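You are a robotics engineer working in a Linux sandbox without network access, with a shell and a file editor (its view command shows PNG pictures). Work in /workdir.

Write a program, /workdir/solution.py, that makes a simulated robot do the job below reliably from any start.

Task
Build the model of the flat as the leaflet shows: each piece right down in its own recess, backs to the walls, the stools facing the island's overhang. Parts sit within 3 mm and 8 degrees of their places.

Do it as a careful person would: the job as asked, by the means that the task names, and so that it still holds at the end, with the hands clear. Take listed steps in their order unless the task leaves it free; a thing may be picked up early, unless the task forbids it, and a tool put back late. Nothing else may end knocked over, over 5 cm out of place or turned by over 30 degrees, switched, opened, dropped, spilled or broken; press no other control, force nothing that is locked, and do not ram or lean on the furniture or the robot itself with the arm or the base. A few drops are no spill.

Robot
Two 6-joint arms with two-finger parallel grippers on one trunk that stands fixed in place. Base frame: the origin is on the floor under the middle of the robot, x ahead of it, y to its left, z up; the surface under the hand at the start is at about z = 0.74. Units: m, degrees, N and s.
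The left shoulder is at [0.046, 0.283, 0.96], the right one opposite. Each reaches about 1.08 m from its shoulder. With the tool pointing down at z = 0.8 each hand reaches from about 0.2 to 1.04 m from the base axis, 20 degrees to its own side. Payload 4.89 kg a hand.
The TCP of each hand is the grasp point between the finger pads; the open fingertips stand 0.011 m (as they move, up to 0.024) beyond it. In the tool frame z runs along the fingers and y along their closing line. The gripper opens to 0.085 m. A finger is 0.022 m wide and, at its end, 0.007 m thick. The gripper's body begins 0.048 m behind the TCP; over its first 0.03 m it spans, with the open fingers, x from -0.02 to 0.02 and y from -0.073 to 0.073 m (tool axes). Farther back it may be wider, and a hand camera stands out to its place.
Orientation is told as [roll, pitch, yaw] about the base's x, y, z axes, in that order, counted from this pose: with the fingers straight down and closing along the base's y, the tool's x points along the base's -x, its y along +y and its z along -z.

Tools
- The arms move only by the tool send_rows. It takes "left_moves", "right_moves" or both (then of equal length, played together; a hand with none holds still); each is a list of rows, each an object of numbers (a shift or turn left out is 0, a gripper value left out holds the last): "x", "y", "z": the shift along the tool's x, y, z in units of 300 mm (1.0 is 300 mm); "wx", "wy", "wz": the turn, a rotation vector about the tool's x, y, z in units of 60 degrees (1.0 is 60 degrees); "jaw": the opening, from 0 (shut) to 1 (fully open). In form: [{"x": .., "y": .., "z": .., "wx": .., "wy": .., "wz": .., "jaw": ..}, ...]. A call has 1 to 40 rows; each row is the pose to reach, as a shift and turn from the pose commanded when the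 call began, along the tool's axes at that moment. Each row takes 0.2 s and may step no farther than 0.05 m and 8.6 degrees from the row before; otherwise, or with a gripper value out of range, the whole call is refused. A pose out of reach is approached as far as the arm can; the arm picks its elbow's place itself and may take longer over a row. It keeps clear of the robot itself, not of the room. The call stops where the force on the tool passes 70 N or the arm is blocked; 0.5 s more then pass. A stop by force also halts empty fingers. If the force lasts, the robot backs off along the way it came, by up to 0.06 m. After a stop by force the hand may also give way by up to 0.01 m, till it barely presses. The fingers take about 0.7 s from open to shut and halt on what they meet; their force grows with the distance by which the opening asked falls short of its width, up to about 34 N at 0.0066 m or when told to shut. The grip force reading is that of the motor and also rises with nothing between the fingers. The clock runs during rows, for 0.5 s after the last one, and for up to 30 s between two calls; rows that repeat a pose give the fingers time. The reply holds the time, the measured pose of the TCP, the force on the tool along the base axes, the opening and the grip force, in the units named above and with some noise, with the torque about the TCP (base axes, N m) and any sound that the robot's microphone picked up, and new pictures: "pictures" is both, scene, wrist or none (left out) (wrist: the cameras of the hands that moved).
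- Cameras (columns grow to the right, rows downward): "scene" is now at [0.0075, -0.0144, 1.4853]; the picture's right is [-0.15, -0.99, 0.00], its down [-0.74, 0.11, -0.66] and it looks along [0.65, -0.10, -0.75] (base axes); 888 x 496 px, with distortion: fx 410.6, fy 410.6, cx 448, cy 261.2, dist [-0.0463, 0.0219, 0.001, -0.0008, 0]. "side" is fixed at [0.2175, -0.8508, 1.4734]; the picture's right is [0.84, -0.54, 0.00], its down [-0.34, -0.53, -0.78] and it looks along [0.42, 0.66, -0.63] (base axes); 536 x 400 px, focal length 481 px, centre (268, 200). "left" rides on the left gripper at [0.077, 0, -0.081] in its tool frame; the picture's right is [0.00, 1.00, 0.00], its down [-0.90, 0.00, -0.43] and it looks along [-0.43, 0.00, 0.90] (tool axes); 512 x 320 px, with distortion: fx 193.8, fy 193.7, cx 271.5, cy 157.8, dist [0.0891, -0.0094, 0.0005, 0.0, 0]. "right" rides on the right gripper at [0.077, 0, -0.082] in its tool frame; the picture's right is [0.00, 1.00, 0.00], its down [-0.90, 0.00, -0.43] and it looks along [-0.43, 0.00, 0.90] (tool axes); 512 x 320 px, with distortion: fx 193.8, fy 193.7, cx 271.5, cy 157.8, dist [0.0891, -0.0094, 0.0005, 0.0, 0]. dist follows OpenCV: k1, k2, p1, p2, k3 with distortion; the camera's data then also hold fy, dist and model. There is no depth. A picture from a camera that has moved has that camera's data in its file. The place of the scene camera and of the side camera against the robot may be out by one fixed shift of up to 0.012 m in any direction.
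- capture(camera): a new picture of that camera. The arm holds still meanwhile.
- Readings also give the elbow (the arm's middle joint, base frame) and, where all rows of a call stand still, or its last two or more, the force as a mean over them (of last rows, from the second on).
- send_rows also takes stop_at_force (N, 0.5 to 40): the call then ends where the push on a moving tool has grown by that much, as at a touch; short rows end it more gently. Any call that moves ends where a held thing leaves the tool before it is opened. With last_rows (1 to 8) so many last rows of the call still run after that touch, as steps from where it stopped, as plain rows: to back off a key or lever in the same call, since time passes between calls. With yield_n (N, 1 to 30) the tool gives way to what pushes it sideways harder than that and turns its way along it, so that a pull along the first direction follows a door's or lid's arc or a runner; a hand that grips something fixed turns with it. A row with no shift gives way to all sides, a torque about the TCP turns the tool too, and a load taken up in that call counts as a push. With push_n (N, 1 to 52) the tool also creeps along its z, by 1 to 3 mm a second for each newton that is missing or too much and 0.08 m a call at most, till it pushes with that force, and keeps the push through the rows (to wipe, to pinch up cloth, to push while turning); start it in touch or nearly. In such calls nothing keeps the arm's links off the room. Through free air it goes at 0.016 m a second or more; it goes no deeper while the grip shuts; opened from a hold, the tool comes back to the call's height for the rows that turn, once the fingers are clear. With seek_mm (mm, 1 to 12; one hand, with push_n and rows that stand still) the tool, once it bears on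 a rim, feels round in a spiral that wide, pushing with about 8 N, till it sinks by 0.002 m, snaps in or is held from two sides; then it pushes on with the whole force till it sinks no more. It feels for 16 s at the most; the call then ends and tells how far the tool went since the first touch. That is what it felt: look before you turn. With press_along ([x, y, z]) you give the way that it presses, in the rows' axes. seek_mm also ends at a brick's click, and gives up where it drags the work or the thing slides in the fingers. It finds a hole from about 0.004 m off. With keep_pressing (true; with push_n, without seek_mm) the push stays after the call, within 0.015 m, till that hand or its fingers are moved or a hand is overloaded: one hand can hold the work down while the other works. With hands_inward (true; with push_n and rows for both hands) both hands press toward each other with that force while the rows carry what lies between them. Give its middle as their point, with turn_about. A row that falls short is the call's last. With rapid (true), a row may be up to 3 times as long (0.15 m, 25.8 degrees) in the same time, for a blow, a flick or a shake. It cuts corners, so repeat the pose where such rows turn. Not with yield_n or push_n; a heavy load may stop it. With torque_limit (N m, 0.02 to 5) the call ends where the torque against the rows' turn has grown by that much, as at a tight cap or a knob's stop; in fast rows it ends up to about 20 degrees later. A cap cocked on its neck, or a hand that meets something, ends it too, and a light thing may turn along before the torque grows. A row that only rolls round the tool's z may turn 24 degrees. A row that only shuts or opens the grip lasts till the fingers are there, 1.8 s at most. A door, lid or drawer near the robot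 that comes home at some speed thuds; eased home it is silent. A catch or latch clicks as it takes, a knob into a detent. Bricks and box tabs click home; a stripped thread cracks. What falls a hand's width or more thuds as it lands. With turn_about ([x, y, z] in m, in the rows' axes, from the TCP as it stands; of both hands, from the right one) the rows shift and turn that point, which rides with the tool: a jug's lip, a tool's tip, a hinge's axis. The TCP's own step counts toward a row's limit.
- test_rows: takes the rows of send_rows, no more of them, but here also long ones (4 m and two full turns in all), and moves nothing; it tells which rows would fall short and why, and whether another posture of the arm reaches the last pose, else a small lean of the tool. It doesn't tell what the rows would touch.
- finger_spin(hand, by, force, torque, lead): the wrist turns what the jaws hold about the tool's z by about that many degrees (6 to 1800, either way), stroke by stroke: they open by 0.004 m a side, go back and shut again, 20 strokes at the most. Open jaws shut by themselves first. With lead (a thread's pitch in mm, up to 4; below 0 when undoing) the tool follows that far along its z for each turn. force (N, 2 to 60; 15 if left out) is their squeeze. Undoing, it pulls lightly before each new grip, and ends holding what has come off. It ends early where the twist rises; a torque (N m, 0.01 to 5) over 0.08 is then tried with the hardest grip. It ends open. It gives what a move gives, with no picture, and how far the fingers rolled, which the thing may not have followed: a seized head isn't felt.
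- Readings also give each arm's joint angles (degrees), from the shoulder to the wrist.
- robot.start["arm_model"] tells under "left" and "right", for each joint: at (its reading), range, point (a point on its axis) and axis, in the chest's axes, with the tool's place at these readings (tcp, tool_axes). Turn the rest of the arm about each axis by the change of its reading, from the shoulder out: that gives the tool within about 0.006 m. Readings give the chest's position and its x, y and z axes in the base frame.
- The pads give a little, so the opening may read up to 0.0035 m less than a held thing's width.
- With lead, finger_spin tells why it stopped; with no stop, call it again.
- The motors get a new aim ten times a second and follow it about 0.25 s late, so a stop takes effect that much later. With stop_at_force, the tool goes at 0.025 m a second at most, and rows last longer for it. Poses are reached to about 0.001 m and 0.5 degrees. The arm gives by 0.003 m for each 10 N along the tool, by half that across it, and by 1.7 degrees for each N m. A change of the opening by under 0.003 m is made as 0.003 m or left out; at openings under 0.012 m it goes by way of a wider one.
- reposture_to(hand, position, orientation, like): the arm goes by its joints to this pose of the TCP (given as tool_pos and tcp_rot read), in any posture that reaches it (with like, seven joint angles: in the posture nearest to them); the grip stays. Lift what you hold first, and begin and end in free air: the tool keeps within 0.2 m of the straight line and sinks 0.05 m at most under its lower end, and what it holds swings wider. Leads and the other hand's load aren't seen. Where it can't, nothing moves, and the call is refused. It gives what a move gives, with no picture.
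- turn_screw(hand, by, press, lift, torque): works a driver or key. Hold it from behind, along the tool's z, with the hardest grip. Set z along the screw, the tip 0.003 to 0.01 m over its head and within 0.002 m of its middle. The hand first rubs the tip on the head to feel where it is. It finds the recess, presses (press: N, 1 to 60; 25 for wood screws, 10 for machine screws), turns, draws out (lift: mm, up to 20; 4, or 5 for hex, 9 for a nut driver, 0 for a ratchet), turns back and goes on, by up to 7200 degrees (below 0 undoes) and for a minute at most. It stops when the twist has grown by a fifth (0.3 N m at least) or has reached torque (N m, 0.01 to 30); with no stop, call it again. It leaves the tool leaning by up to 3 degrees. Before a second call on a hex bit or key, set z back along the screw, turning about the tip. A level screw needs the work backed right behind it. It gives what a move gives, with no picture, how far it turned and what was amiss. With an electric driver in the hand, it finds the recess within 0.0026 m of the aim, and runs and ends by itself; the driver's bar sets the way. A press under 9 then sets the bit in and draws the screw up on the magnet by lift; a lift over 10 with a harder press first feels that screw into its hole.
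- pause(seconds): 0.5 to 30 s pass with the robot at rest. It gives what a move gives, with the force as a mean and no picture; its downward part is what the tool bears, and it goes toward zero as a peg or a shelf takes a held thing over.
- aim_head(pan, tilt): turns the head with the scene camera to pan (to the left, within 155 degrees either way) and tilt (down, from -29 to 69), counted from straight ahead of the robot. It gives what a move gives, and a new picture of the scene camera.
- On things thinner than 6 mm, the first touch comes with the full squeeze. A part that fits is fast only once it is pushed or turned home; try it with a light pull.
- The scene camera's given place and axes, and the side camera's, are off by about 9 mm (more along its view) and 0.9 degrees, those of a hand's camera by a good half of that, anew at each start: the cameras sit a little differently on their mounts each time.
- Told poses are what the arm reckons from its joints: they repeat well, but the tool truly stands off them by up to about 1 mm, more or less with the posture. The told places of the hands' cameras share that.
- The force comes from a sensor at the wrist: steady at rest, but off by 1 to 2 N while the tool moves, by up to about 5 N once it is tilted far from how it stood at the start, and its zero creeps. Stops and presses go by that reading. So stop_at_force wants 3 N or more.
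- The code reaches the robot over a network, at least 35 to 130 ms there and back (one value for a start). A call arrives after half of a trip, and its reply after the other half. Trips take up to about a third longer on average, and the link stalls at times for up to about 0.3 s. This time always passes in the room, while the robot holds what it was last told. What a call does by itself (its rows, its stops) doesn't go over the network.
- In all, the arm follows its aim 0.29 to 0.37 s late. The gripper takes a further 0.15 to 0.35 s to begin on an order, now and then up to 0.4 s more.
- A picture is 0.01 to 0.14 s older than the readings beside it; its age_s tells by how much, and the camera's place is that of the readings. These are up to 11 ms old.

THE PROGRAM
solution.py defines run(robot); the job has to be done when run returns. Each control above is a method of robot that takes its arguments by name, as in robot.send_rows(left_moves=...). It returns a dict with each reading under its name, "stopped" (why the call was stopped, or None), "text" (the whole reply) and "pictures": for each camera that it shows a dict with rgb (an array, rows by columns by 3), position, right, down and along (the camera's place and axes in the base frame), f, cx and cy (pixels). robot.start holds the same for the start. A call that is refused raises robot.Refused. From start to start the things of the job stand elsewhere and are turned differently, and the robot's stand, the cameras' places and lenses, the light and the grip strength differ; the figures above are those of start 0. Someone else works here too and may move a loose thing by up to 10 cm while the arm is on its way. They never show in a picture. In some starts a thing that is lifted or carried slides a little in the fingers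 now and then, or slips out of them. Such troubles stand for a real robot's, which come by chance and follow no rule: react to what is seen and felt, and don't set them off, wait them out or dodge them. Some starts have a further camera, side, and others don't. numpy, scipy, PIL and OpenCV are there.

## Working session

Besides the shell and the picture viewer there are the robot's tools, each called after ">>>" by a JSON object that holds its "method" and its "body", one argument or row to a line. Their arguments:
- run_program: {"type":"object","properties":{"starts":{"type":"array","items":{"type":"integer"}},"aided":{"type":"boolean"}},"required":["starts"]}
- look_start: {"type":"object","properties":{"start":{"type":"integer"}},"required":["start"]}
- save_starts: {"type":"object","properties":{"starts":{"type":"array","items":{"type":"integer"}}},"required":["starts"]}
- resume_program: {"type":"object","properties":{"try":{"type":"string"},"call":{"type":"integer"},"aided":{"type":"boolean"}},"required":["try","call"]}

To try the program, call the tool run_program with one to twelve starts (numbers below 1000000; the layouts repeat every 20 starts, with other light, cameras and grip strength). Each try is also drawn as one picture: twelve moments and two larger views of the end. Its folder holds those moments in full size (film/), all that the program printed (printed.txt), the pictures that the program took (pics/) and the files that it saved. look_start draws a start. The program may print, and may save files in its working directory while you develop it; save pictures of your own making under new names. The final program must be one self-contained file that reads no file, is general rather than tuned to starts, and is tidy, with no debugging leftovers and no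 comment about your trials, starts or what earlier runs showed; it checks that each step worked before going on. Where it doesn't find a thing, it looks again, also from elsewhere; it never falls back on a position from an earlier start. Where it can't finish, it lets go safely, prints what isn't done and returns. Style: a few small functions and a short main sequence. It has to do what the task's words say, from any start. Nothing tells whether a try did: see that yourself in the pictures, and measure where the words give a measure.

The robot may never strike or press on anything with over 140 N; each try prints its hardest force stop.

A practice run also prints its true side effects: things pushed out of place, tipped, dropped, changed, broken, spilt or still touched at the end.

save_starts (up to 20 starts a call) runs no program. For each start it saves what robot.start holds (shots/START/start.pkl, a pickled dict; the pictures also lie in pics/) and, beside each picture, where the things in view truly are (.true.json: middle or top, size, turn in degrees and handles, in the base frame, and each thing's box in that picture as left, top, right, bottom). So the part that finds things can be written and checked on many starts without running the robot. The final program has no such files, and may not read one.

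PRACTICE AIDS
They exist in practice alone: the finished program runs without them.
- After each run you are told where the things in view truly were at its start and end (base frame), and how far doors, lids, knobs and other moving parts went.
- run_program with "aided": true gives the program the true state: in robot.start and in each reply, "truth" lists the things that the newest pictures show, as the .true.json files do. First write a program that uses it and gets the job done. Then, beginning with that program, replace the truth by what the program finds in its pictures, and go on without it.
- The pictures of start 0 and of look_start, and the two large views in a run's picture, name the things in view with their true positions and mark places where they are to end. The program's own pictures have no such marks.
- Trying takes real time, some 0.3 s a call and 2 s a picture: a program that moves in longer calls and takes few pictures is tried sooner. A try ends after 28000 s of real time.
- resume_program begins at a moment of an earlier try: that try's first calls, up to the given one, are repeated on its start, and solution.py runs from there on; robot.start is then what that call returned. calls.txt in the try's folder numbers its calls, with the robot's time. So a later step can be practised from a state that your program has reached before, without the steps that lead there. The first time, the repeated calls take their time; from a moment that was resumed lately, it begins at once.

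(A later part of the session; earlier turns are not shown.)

>>> {"method": "run_program", "body": {
  "starts": [145,146,147,148,149,150,151,152,153]
}}

```text
start 145: the program ran to its end; ended at 1198 s after 551 calls; force stops 0; side effects: none; picture: runs/031_start145/film.png
truly, at the start (base frame, m): model base middle [0.624, -0.309, 0.751], turned -88.0 degrees; model hob unit middle [0.431, -0.435, 0.761], turned -37.0 degrees; model fridge unit middle [0.425, -0.644, 0.772], turned -54.0 degrees; model island middle [0.397, -0.315, 0.768], turned 119.0 degrees; model stool middle [0.475, -0.213, 0.762], turned 65.0 degrees; model stool middle [0.43, -0.137, 0.762], turned -11.0 degrees; model tv unit middle [0.452, 0.156, 0.761], turned 90.0 degrees; model sofa middle [0.463, 0.022, 0.758], turned 131.0 degrees; large model table middle [0.379, -0.028, 0.752], turned -60.0 degrees; small model table middle [0.466, -0.263, 0.754], turned 99.0 degrees; model balcony wall middle [0.686, 0.07, 0.792], turned -106.0 degrees; model window wall middle [0.581, -0.688, 0.792], turned -92.0 degrees; panelled model wall middle [0.734, 0.056, 0.792], turned -106.0 degrees; blue model wall middle [0.59, 0.097, 0.792], turned -106.0 degrees; marble model wall middle [0.531, -0.686, 0.792], turned -92.0 degrees; cream model wall middle [0.638, 0.083, 0.792], turned -106.0 degrees
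truly, at the end (base frame, m): model base middle [0.624, -0.309, 0.751], turned -88.0 degrees; model hob unit middle [0.647, -0.496, 0.775], turned -178.0 degrees; model fridge unit middle [0.564, -0.438, 0.786], turned 92.0 degrees; model island middle [0.669, -0.406, 0.782], turned 2.0 degrees; model stool middle [0.688, -0.369, 0.776], turned 2.0 degrees; model stool middle [0.644, -0.37, 0.776], turned 3.0 degrees; model tv unit middle [0.692, -0.246, 0.775], turned -87.0 degrees; model sofa middle [0.558, -0.215, 0.772], turned 92.0 degrees; large model table middle [0.608, -0.238, 0.766], turned 3.0 degrees; small model table middle [0.603, -0.188, 0.768], turned -177.0 degrees; model balcony wall middle [0.616, -0.103, 0.794], turned -178.0 degrees; model window wall middle [0.632, -0.515, 0.794], turned 2.0 degrees; panelled model wall middle [0.706, -0.195, 0.794], turned -88.0 degrees; blue model wall middle [0.714, -0.38, 0.794], turned 92.0 degrees; marble model wall middle [0.716, -0.467, 0.794], turned -88.0 degrees; cream model wall middle [0.533, -0.192, 0.794], turned -88.0 degrees
All pieces sit in their recesses.

start 146: the program ran to its end; ended at 1319 s after 622 calls; force stops 0; side effects: none; picture: runs/031_start146/film.png
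truly, at the start (base frame, m): model base middle [0.673, -0.099, 0.751], turned -87.0 degrees; model hob unit middle [0.489, -0.321, 0.761], turned -75.0 degrees; model fridge unit middle [0.523, -0.55, 0.772], turned 10.0 degrees; model island middle [0.49, -0.14, 0.768], turned -99.0 degrees; model stool middle [0.468, -0.038, 0.762], turned -88.0 degrees; model stool middle [0.495, 0.061, 0.762], turned -88.0 degrees; model tv unit middle [0.548, 0.342, 0.761], turned -147.0 degrees; model sofa middle [0.501, 0.158, 0.758], turned 111.0 degrees; large model table middle [0.448, 0.034, 0.752], turned 117.0 degrees; small model table middle [0.505, -0.217, 0.754], turned 155.0 degrees; model balcony wall middle [0.797, 0.298, 0.792], turned -64.0 degrees; model window wall middle [0.705, -0.48, 0.792], turned -86.0 degrees; panelled model wall middle [0.842, 0.32, 0.792], turned -64.0 degrees; blue model wall middle [0.707, 0.254, 0.792], turned -64.0 degrees; marble model wall middle [0.655, -0.484, 0.792], turned -86.0 degrees; cream model wall middle [0.752, 0.276, 0.792], turned -64.0 degrees
truly, at the end (base frame, m): model base middle [0.673, -0.099, 0.751], turned -87.0 degrees; model hob unit middle [0.696, -0.285, 0.775], turned -177.0 degrees; model fridge unit middle [0.613, -0.228, 0.786], turned 93.0 degrees; model island middle [0.718, -0.194, 0.782], turned 3.0 degrees; model stool middle [0.693, -0.159, 0.776], turned 3.0 degrees; model stool middle [0.737, -0.157, 0.776], turned 3.0 degrees; model tv unit middle [0.74, -0.036, 0.775], turned -87.0 degrees; model sofa middle [0.607, -0.006, 0.772], turned 93.0 degrees; large model table middle [0.656, -0.028, 0.766], turned -177.0 degrees; small model table middle [0.651, 0.022, 0.768], turned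 -85.0 degrees; model balcony wall middle [0.663, 0.107, 0.794], turned 3.0 degrees; model window wall middle [0.682, -0.305, 0.794], turned 3.0 degrees; panelled model wall middle [0.754, 0.017, 0.794], turned -87.0 degrees; blue model wall middle [0.763, -0.17, 0.794], turned -87.0 degrees; marble model wall middle [0.766, -0.257, 0.794], turned -87.0 degrees; cream model wall middle [0.581, 0.019, 0.794], turned -87.0 degrees
Setback with the small table: it is no longer where it was.
All pieces sit in their recesses.

start 147: the program ran to its end; ended at 1191 s after 575 calls; force stops 0; side effects: none; picture: runs/031_start147/film.png
truly, at the start (base frame, m): model base middle [0.531, -0.146, 0.751], turned -91.0 degrees; model hob unit middle [0.265, -0.138, 0.761], turned -79.0 degrees; model fridge unit middle [0.429, -0.554, 0.772], turned 67.0 degrees; model island middle [0.372, -0.163, 0.768], turned -87.0 degrees; model stool middle [0.373, -0.041, 0.762], turned -25.0 degrees; model stool middle [0.322, 0.022, 0.762], turned -136.0 degrees; model tv unit middle [0.399, 0.384, 0.761], turned 0.0 degrees; model sofa middle [0.261, 0.086, 0.758], turned -90.0 degrees; large model table middle [0.373, 0.181, 0.752], turned -93.0 degrees; small model table middle [0.374, -0.355, 0.754], turned 104.0 degrees; model balcony wall middle [0.611, 0.234, 0.792], turned -98.0 degrees; model window wall middle [0.603, -0.507, 0.792], turned -98.0 degrees; panelled model wall middle [0.66, 0.227, 0.792], turned -98.0 degrees; blue model wall middle [0.512, 0.247, 0.792], turned -98.0 degrees; marble model wall middle [0.553, -0.5, 0.792], turned -98.0 degrees; cream model wall middle [0.561, 0.24, 0.792], turned -98.0 degrees
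truly, at the end (base frame, m): model base middle [0.531, -0.146, 0.751], turned -91.0 degrees; model hob unit middle [0.543, -0.333, 0.775], turned 179.0 degrees; model fridge unit middle [0.463, -0.27, 0.786], turned 89.0 degrees; model island middle [0.57, -0.244, 0.782], turned -1.0 degrees; model stool middle [0.547, -0.207, 0.776], turned -1.0 degrees; model stool middle [0.591, -0.208, 0.776], turned -1.0 degrees; model tv unit middle [0.602, -0.086, 0.775], turned -91.0 degrees; model sofa middle [0.47, -0.049, 0.772], turned 89.0 degrees; large model table middle [0.518, -0.073, 0.766], turned -90.0 degrees; small model table middle [0.517, -0.024, 0.768], turned 179.0 degrees; model balcony wall middle [0.534, 0.06, 0.794], turned 179.0 degrees; model window wall middle [0.528, -0.351, 0.794], turned -1.0 degrees; panelled model wall middle [0.619, -0.036, 0.794], turned -91.0 degrees; blue model wall middle [0.616, -0.222, 0.794], turned -91.0 degrees; marble model wall middle [0.614, -0.308, 0.794], turned -91.0 degrees; cream model wall middle [0.447, -0.023, 0.794], turned -91.0 degrees
Setback with the fridge unit: it slipped out of the fingers.
All pieces sit in their recesses.

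start 148: the program ran to its end; ended at 1221 s after 572 calls; force stops 0; side effects: none; picture: runs/031_start148/film.png
truly, at the start (base frame, m): model base middle [0.609, -0.246, 0.751], turned -90.0 degrees; model hob unit middle [0.458, -0.497, 0.761], turned -178.0 degrees; model fridge unit middle [0.469, -0.64, 0.772], turned -135.0 degrees; model island middle [0.435, -0.357, 0.768], turned -97.0 degrees; model stool middle [0.433, -0.208, 0.762], turned -84.0 degrees; model stool middle [0.459, -0.136, 0.762], turned -128.0 degrees; model tv unit middle [0.53, 0.209, 0.761], turned 97.0 degrees; model sofa middle [0.493, 0.085, 0.758], turned -22.0 degrees; large model table middle [0.413, -0.026, 0.752], turned -69.0 degrees; small model table middle [0.387, -0.238, 0.754], turned -105.0 degrees; model balcony wall middle [0.71, 0.139, 0.792], turned -85.0 degrees; model window wall middle [0.738, -0.612, 0.792], turned -112.0 degrees; panelled model wall middle [0.76, 0.144, 0.792], turned -85.0 degrees; blue model wall middle [0.611, 0.13, 0.792], turned -85.0 degrees; marble model wall middle [0.691, -0.593, 0.792], turned -112.0 degrees; cream model wall middle [0.661, 0.135, 0.792], turned -85.0 degrees
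truly, at the end (base frame, m): model base middle [0.608, -0.246, 0.751], turned -90.0 degrees; model hob unit middle [0.622, -0.434, 0.775], turned 180.0 degrees; model fridge unit middle [0.541, -0.371, 0.786], turned 90.0 degrees; model island middle [0.648, -0.344, 0.782], turned 0.0 degrees; model stool middle [0.625, -0.308, 0.776], turned -1.0 degrees; model stool middle [0.669, -0.309, 0.776], turned -1.0 degrees; model tv unit middle [0.679, -0.187, 0.775], turned -90.0 degrees; model sofa middle [0.547, -0.15, 0.772], turned 90.0 degrees; large model table middle [0.595, -0.175, 0.766], turned 0.0 degrees; small model table middle [0.594, -0.125, 0.768], turned 0.0 degrees; model balcony wall middle [0.609, -0.04, 0.794], turned 180.0 degrees; model window wall middle [0.606, -0.452, 0.794], turned 0.0 degrees; panelled model wall middle [0.695, -0.137, 0.794], turned -91.0 degrees; blue model wall middle [0.694, -0.322, 0.794], turned 90.0 degrees; marble model wall middle [0.693, -0.409, 0.794], turned -90.0 degrees; cream model wall middle [0.523, -0.125, 0.794], turned -90.0 degrees
Setback with the island: it is no longer where it was.
All pieces sit in their recesses.

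start 149: the program ran to its end; ended at 1186 s after 555 calls; force stops 0; side effects: none; picture: runs/031_start149/film.png
truly, at the start (base frame, m): model base middle [0.549, -0.153, 0.751], turned -88.0 degrees; model hob unit middle [0.367, -0.585, 0.761], turned -73.0 degrees; model fridge unit middle [0.384, -0.451, 0.772], turned 20.0 degrees; model island middle [0.373, -0.096, 0.768], turned 60.0 degrees; model stool middle [0.397, -0.028, 0.762], turned -6.0 degrees; model stool middle [0.421, 0.12, 0.762], turned -146.0 degrees; model tv unit middle [0.478, 0.349, 0.761], turned -22.0 degrees; model sofa middle [0.35, 0.119, 0.758], turned 68.0 degrees; large model table middle [0.75, 0.122, 0.752], turned -111.0 degrees; small model table middle [0.392, -0.313, 0.754], turned 26.0 degrees; model balcony wall middle [0.58, 0.198, 0.792], turned -89.0 degrees; model window wall middle [0.617, -0.501, 0.792], turned -93.0 degrees; panelled model wall middle [0.63, 0.199, 0.792], turned -89.0 degrees; blue model wall middle [0.48, 0.196, 0.792], turned -89.0 degrees; marble model wall middle [0.567, -0.499, 0.792], turned -93.0 degrees; cream model wall middle [0.53, 0.197, 0.792], turned -89.0 degrees
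truly, at the end (base frame, m): model base middle [0.549, -0.154, 0.751], turned -88.0 degrees; model hob unit middle [0.57, -0.34, 0.775], turned -178.0 degrees; model fridge unit middle [0.488, -0.282, 0.786], turned 92.0 degrees; model island middle [0.593, -0.25, 0.782], turned 2.0 degrees; model stool middle [0.569, -0.215, 0.776], turned 2.0 degrees; model stool middle [0.613, -0.214, 0.776], turned 2.0 degrees; model tv unit middle [0.617, -0.091, 0.775], turned -88.0 degrees; model sofa middle [0.484, -0.06, 0.772], turned 92.0 degrees; large model table middle [0.533, -0.082, 0.766], turned -88.0 degrees; small model table middle [0.529, -0.032, 0.768], turned 93.0 degrees; model balcony wall middle [0.542, 0.052, 0.794], turned -178.0 degrees; model window wall middle [0.556, -0.359, 0.794], turned 2.0 degrees; panelled model wall middle [0.631, -0.039, 0.794], turned -88.0 degrees; blue model wall middle [0.638, -0.226, 0.794], turned -88.0 degrees; marble model wall middle [0.641, -0.312, 0.794], turned -88.0 degrees; cream model wall middle [0.459, -0.036, 0.794], turned -88.0 degrees
All pieces sit in their recesses.

start 150: the program ran to its end; ended at 1174 s after 555 calls; force stops 0; side effects: none; picture: runs/031_start150/film.png
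truly, at the start (base frame, m): model base middle [0.667, -0.158, 0.751], turned -93.0 degrees; model hob unit middle [0.438, -0.401, 0.761], turned -80.0 degrees; model fridge unit middle [0.553, -0.575, 0.772], turned 77.0 degrees; model island middle [0.461, -0.164, 0.768], turned -143.0 degrees; model stool middle [0.523, -0.046, 0.762], turned -28.0 degrees; model stool middle [0.495, 0.043, 0.762], turned -146.0 degrees; model tv unit middle [0.598, 0.145, 0.761], turned -108.0 degrees; model sofa middle [0.485, 0.142, 0.758], turned 27.0 degrees; large model table middle [0.459, 0.215, 0.752], turned 91.0 degrees; small model table middle [0.499, -0.256, 0.754], turned 129.0 degrees; model balcony wall middle [0.777, 0.21, 0.792], turned -81.0 degrees; model window wall middle [0.698, -0.513, 0.792], turned -75.0 degrees; panelled model wall middle [0.827, 0.218, 0.792], turned -81.0 degrees; blue model wall middle [0.679, 0.194, 0.792], turned -81.0 degrees; marble model wall middle [0.649, -0.526, 0.792], turned -75.0 degrees; cream model wall middle [0.728, 0.202, 0.792], turned -81.0 degrees
truly, at the end (base frame, m): model base middle [0.666, -0.158, 0.751], turned -93.0 degrees; model hob unit middle [0.67, -0.346, 0.775], turned 177.0 degrees; model fridge unit middle [0.593, -0.28, 0.786], turned 87.0 degrees; model island middle [0.701, -0.258, 0.782], turned -3.0 degrees; model stool middle [0.68, -0.22, 0.776], turned -3.0 degrees; model stool middle [0.724, -0.223, 0.776], turned -3.0 degrees; model tv unit middle [0.74, -0.103, 0.775], turned -93.0 degrees; model sofa middle [0.61, -0.059, 0.772], turned 87.0 degrees; large model table middle [0.656, -0.086, 0.766], turned 87.0 degrees; small model table middle [0.657, -0.036, 0.768], turned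 176.0 degrees; model balcony wall middle [0.678, 0.048, 0.794], turned -3.0 degrees; model window wall middle [0.654, -0.364, 0.794], turned -3.0 degrees; panelled model wall middle [0.758, -0.052, 0.794], turned -93.0 degrees; blue model wall middle [0.748, -0.238, 0.794], turned -93.0 degrees; marble model wall middle [0.743, -0.325, 0.794], turned 87.0 degrees; cream model wall middle [0.588, -0.032, 0.794], turned -93.0 degrees
All pieces sit in their recesses.

start 151: the program ran to its end; ended at 1269 s after 621 calls; force stops 0; side effects: none; picture: runs/031_start151/film.png
truly, at the start (base frame, m): model base middle [0.623, -0.291, 0.751], turned -91.0 degrees; model hob unit middle [0.422, -0.475, 0.761], turned -170.0 degrees; model fridge unit middle [0.469, -0.602, 0.772], turned -58.0 degrees; model island middle [0.455, -0.366, 0.768], turned -72.0 degrees; model stool middle [0.464, -0.199, 0.762], turned -55.0 degrees; model stool middle [0.464, -0.265, 0.762], turned 52.0 degrees; model tv unit middle [0.49, 0.0, 0.761], turned 106.0 degrees; model sofa middle [0.408, -0.106, 0.758], turned 43.0 degrees; large model table middle [0.787, -0.029, 0.752], turned -153.0 degrees; small model table middle [0.379, -0.284, 0.754], turned -148.0 degrees; model balcony wall middle [0.656, 0.09, 0.792], turned -90.0 degrees; model window wall middle [0.67, -0.682, 0.792], turned -127.0 degrees; panelled model wall middle [0.706, 0.09, 0.792], turned -90.0 degrees; blue model wall middle [0.556, 0.09, 0.792], turned -90.0 degrees; marble model wall middle [0.63, -0.651, 0.792], turned -127.0 degrees; cream model wall middle [0.606, 0.09, 0.792], turned -90.0 degrees
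truly, at the end (base frame, m): model base middle [0.622, -0.292, 0.751], turned -91.0 degrees; model hob unit middle [0.635, -0.479, 0.775], turned 179.0 degrees; model fridge unit middle [0.556, -0.417, 0.786], turned 89.0 degrees; model island middle [0.662, -0.389, 0.782], turned -1.0 degrees; model stool middle [0.639, -0.354, 0.776], turned 0.0 degrees; model stool middle [0.683, -0.354, 0.776], turned -1.0 degrees; model tv unit middle [0.694, -0.232, 0.775], turned -91.0 degrees; model sofa middle [0.562, -0.195, 0.772], turned 89.0 degrees; large model table middle [0.61, -0.22, 0.766], turned -1.0 degrees; small model table middle [0.608, -0.17, 0.768], turned -90.0 degrees; model balcony wall middle [0.624, -0.086, 0.794], turned 179.0 degrees; model window wall middle [0.62, -0.497, 0.794], turned 179.0 degrees; panelled model wall middle [0.71, -0.182, 0.794], turned -91.0 degrees; blue model wall middle [0.708, -0.367, 0.794], turned 89.0 degrees; marble model wall middle [0.707, -0.454, 0.794], turned 90.0 degrees; cream model wall middle [0.538, -0.17, 0.794], turned -91.0 degrees
Setback with the large table: it slipped out of the fingers.
All pieces sit in their recesses.

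start 152: the program ran to its end; ended at 1392 s after 652 calls; force stops 0; side effects: none; picture: runs/031_start152/film.png
truly, at the start (base frame, m): model base middle [0.565, -0.159, 0.751], turned -89.0 degrees; model hob unit middle [0.45, -0.48, 0.761], turned 123.0 degrees; model fridge unit middle [0.329, -0.417, 0.772], turned -75.0 degrees; model island middle [0.356, -0.093, 0.768], turned -115.0 degrees; model stool middle [0.372, -0.18, 0.762], turned 170.0 degrees; model stool middle [0.416, 0.023, 0.762], turned 16.0 degrees; model tv unit middle [0.414, 0.351, 0.761], turned 57.0 degrees; model sofa middle [0.402, 0.208, 0.758], turned 93.0 degrees; large model table middle [0.325, -0.231, 0.752], turned 120.0 degrees; small model table middle [0.412, 0.066, 0.754], turned 171.0 degrees; model balcony wall middle [0.708, 0.211, 0.792], turned -97.0 degrees; model window wall middle [0.59, -0.544, 0.792], turned -91.0 degrees; panelled model wall middle [0.757, 0.205, 0.792], turned -97.0 degrees; blue model wall middle [0.608, 0.223, 0.792], turned -97.0 degrees; marble model wall middle [0.54, -0.543, 0.792], turned -91.0 degrees; cream model wall middle [0.658, 0.217, 0.792], turned -97.0 degrees
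truly, at the end (base frame, m): model base middle [0.565, -0.159, 0.751], turned -89.0 degrees; model hob unit middle [0.584, -0.346, 0.775], turned -178.0 degrees; model fridge unit middle [0.502, -0.287, 0.786], turned 91.0 degrees; model island middle [0.608, -0.256, 0.782], turned 1.0 degrees; model stool middle [0.584, -0.221, 0.776], turned 2.0 degrees; model stool middle [0.628, -0.219, 0.776], turned 1.0 degrees; model tv unit middle [0.634, -0.097, 0.775], turned -88.0 degrees; model sofa middle [0.5, -0.065, 0.772], turned 91.0 degrees; large model table middle [0.55, -0.088, 0.766], turned -179.0 degrees; small model table middle [0.546, -0.038, 0.768], turned 91.0 degrees; model balcony wall middle [0.56, 0.046, 0.794], turned -179.0 degrees; model window wall middle [0.57, -0.366, 0.794], turned 1.0 degrees; panelled model wall middle [0.648, -0.046, 0.794], turned 91.0 degrees; blue model wall middle [0.653, -0.233, 0.794], turned -89.0 degrees; marble model wall middle [0.655, -0.319, 0.794], turned -89.0 degrees; cream model wall middle [0.476, -0.041, 0.794], turned -89.0 degrees
Setback with the brown wall: it slipped out of the fingers.
All pieces sit in their recesses.

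start 153: the program ran to its end; ended at 1171 s after 559 calls; force stops 0; side effects: none; picture: runs/031_start153/film.png
truly, at the start (base frame, m): model base middle [0.563, -0.089, 0.751], turned -90.0 degrees; model hob unit middle [0.342, -0.242, 0.761], turned 109.0 degrees; model fridge unit middle [0.424, -0.443, 0.772], turned -92.0 degrees; model island middle [0.363, -0.083, 0.768], turned 99.0 degrees; model stool middle [0.421, -0.143, 0.762], turned -118.0 degrees; model stool middle [0.416, -0.039, 0.762], turned -73.0 degrees; model tv unit middle [0.455, 0.333, 0.761], turned 31.0 degrees; model sofa middle [0.338, 0.31, 0.758], turned -53.0 degrees; large model table middle [0.396, 0.167, 0.752], turned -174.0 degrees; small model table middle [0.388, 0.006, 0.754], turned -87.0 degrees; model balcony wall middle [0.65, 0.291, 0.792], turned -86.0 degrees; model window wall middle [0.623, -0.434, 0.792], turned -80.0 degrees; panelled model wall middle [0.7, 0.294, 0.792], turned -86.0 degrees; blue model wall middle [0.55, 0.284, 0.792], turned -86.0 degrees; marble model wall middle [0.573, -0.443, 0.792], turned -80.0 degrees; cream model wall middle [0.6, 0.287, 0.792], turned -86.0 degrees
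truly, at the end (base frame, m): model base middle [0.563, -0.089, 0.751], turned -90.0 degrees; model hob unit middle [0.579, -0.276, 0.775], turned -180.0 degrees; model fridge unit middle [0.499, -0.216, 0.786], turned 90.0 degrees; model island middle [0.605, -0.187, 0.782], turned 1.0 degrees; model stool middle [0.581, -0.151, 0.776], turned 0.0 degrees; model stool middle [0.625, -0.15, 0.776], turned 1.0 degrees; model tv unit middle [0.633, -0.028, 0.775], turned -90.0 degrees; model sofa middle [0.5, 0.006, 0.772], turned 90.0 degrees; large model table middle [0.549, -0.017, 0.766], turned 90.0 degrees; small model table middle [0.547, 0.033, 0.768], turned -180.0 degrees; model balcony wall middle [0.561, 0.116, 0.794], turned 0.0 degrees; model window wall middle [0.564, -0.296, 0.794], turned 0.0 degrees; panelled model wall middle [0.649, 0.023, 0.794], turned -89.0 degrees; blue model wall middle [0.65, -0.164, 0.794], turned -90.0 degrees; marble model wall middle [0.651, -0.251, 0.794], turned 90.0 degrees; cream model wall middle [0.476, 0.031, 0.794], turned -90.0 degrees
All pieces sit in their recesses.
```

```bash
cd /workdir; cat dev/endcheck.py; cat dev/ends.py; ls runs/031_start145 | head -20
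```

```text
# stdin: per line: start, then x y z yaw (mm, deg) for base,hob,fridge,island,stool,stool,tv,sofa,large,small,balcony,window,panelled,blue,marble,cream
import sys, numpy as np
K=[('hob',187,15,-90,775,360),('fridge',126,-66,180,786,360),('island',98,41,90,782,360),('stool',62,None,90,776,360),('stool',62,None,90,776,360),('tv',-60,70,0,775,360),('sofa',-96,-62,180,772,360),('large',-72,-14,0,766,90),('small',-122,-16,0,768,90),('balcony',-206,0,90,794,180),('window',206,0,-90,794,180),('panelled',-111,86,0,794,180),('blue',75,86,0,794,180),('marble',162,86,0,794,180),('cream',-121,-86,180,794,180)]
for line in sys.stdin:
    v=[float(t) for t in line.replace(';',' ').split()]
    if not v: continue
    s,v=int(v[0]),np.array(v[1:]).reshape(-1,4); b=v[0]; best=None
    for yaw in b[3]+np.linspace(-.5,.5,11):
        c,sn=np.cos(np.radians(yaw)),np.sin(np.radians(yaw)); d=v[1:,:2]-b[:2]; loc=np.c_[c*d[:,0]+sn*d[:,1],-sn*d[:,0]+c*d[:,1]]
        st=[62,18] if loc[3,1]>loc[4,1] else [18,62]
        want=np.array([[k[1],k[2] if k[2] is not None else st[i-3]] for i,k in enumerate(K)])
        e=np.linalg.norm(loc-want,axis=1)
        if best is None or (e**2).sum()<(best**2).sum(): best=e
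    dz=np.abs(v[1:,2]-[k[4] for k in K]); dy=[abs((p[3]-b[3]-k[3]+k[5]/2)%k[5]-k[5]/2) for p,k in zip(v[1:],K)]
    print(s,'worst xy %.1f mm (%s)'%(best.max(),K[best.argmax()][0]),'z %.0f mm'%dz.max(),'yaw %.0f deg'%max(dy))
# the last hand pictures that show the brown wall best, one per run
import sys, glob, os, json, cv2, numpy as np
sys.path.insert(0,'/workdir')
out, ims = sys.argv[1], []
for line in sys.stdin:
    if not line.split(): continue
    run, x, y, yaw = line.split(); c, s = np.cos(np.radians(float(yaw))), np.sin(np.radians(float(yaw)))
    at = lambda u, v, z: np.array([float(x) + c*u - s*v, float(y) + s*u + c*v, z]) / 1000
    fs = sorted(glob.glob(f'/workdir/runs/{run}/pics/*.json'), key=lambda f: int(os.path.basename(f).split('_')[0]))[-32:]
    best = None
    for f in fs:
        j = json.load(open(f)); R = np.array([j['right'], j['down'], j['along']]); P = np.array([at(u, -90, z) for u, z in ((50, 762), (210, 762), (210, 834), (50, 834))])
        uv = cv2.projectPoints((P - j['position']) @ R.T, np.zeros(3), np.zeros(3), np.array([[j['f'], 0, j['cx']], [0, j['fy'], j['cy']], [0, 0, 1]]), np.array(j['dist']))[0][:, 0]
        outside = (np.array(j['position']) - at(130, -90, 800)) @ np.array([s, -c, 0]) > 0
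        if (uv > 5).all() and (uv < [507, 250]).all():
            m = cv2.contourArea(np.float32(uv)) * (1 if outside else .05)
            if best is None or m > best[0]: best = m, f, uv
    im = cv2.imread(best[1][:-4] + 'png'); k = 3; im = cv2.resize(im, None, fx=k, fy=k, interpolation=cv2.INTER_CUBIC); uv = (best[2] + .5) * k
    for p in uv: cv2.circle(im, tuple(int(v) for v in p), 3, (255, 0, 255), -1)
    cx, cy = np.clip(uv.mean(0), [330, 220], [512*k - 330, 320*k - 220]).astype(int)
    im = cv2.resize(im[cy-220:cy+220, cx-330:cx+330], (480, 320), interpolation=cv2.INTER_AREA); cv2.putText(im, run + ' ' + os.path.basename(best[1])[:-5], (2, 14), 0, .5, (0, 255, 255), 1); ims.append(im)
ims += [np.zeros_like(ims[0])] * (-len(ims) % 3)
cv2.imwrite(out, np.vstack([np.hstack(ims[i:i+3]) for i in range(0, len(ims), 3)]))
calls.txt
film
film.png
pics
printed.txt
solution.py
```

```bash
cd /workdir; python dev/endcheck.py <<EOF
145 624 -309 751 -88;647 -496 775 -178;564 -438 786 92;669 -406 782 2;688 -369 776 2;644 -370 776 3;692 -246 775 -87;558 -215 772 92;608 -238 766 3;603 -188 768 -177;616 -103 794 -178;632 -515 794 2;706 -195 794 -88;714 -380 794 92;716 -467 794 -88;533 -192 794 -88
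146 673 -99 751 -87;696 -285 775 -177;613 -228 786 93;718 -194 782 3;693 -159 776 3;737 -157 776 3;740 -36 775 -87;607 -6 772 93;656 -28 766 -177;651 22 768 -85;663 107 794 3;682 -305 794 3;754 17 794 -87;763 -170 794 -87;766 -257 794 -87;581 19 794 -87
147 531 -146 751 -91;543 -333 775 179;463 -270 786 89;570 -244 782 -1;547 -207 776 -1;591 -208 776 -1;602 -86 775 -91;470 -49 772 89;518 -73 766 -90;517 -24 768 179;534 60 794 179;528 -351 794 -1;619 -36 794 -91;616 -222 794 -91;614 -308 794 -91;447 -23 794 -91
148 608 -246 751 -90;622 -434 775 180;541 -371 786 90;648 -344 782 0;625 -308 776 -1;669 -309 776 -1;679 -187 775 -90;547 -150 772 90;595 -175 766 0;594 -125 768 0;609 -40 794 180;606 -452 794 0;695 -137 794 -91;694 -322 794 90;693 -409 794 -90;523 -125 794 -90
149 549 -154 751 -88;570 -340 775 -178;488 -282 786 92;593 -250 782 2;569 -215 776 2;613 -214 776 2;617 -91 775 -88;484 -60 772 92;533 -82 766 -88;529 -32 768 93;542 52 794 -178;556 -359 794 2;631 -39 794 -88;638 -226 794 -88;641 -312 794 -88;459 -36 794 -88
150 666 -158 751 -93;670 -346 775 177;593 -280 786 87;701 -258 782 -3;680 -220 776 -3;724 -223 776 -3;740 -103 775 -93;610 -59 772 87;656 -86 766 87;657 -36 768 176;678 48 794 -3;654 -364 794 -3;758 -52 794 -93;748 -238 794 -93;743 -325 794 87;588 -32 794 -93
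151 622 -292 751 -91;635 -479 775 179;556 -417 786 89;662 -389 782 -1;639 -354 776 0;683 -354 776 -1;694 -232 775 -91;562 -195 772 89;610 -220 766 -1;608 -170 768 -90;624 -86 794 179;620 -497 794 179;710 -182 794 -91;708 -367 794 89;707 -454 794 90;538 -170 794 -91
152 565 -159 751 -89;584 -346 775 -178;502 -287 786 91;608 -256 782 1;584 -221 776 2;628 -219 776 1;634 -97 775 -88;500 -65 772 91;550 -88 766 -179;546 -38 768 91;560 46 794 -179;570 -366 794 1;648 -46 794 91;653 -233 794 -89;655 -319 794 -89;476 -41 794 -89
153 563 -89 751 -90;579 -276 775 -180;499 -216 786 90;605 -187 782 1;581 -151 776 0;625 -150 776 1;633 -28 775 -90;500 6 772 90;549 -17 766 90;547 33 768 -180;561 116 794 0;564 -296 794 0;649 23 794 -89;650 -164 794 -90;651 -251 794 90;476 31 794 -90
EOF
python dev/ends.py view/e031.png <<EOF
031_start145 624 -309 -88
031_start146 673 -99 -87
031_start147 531 -146 -91
031_start148 608 -246 -90
031_start149 549 -154 -88
031_start150 666 -158 -93
031_start151 622 -292 -91
031_start152 565 -159 -89
031_start153 563 -89 -90
EOF
```

```text
145 worst xy 1.2 mm (blue) z 0 mm yaw 1 deg
146 worst xy 1.4 mm (stool) z 0 mm yaw 2 deg
147 worst xy 1.6 mm (stool) z 0 mm yaw 1 deg
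148 worst xy 1.5 mm (small) z 0 mm yaw 1 deg
149 worst xy 1.1 mm (panelled) z 0 mm yaw 1 deg
150 worst xy 1.1 mm (tv) z 0 mm yaw 1 deg
151 worst xy 1.6 mm (tv) z 0 mm yaw 1 deg
152 worst xy 1.1 mm (blue) z 0 mm yaw 1 deg
153 worst xy 1.2 mm (fridge) z 0 mm yaw 1 deg
```

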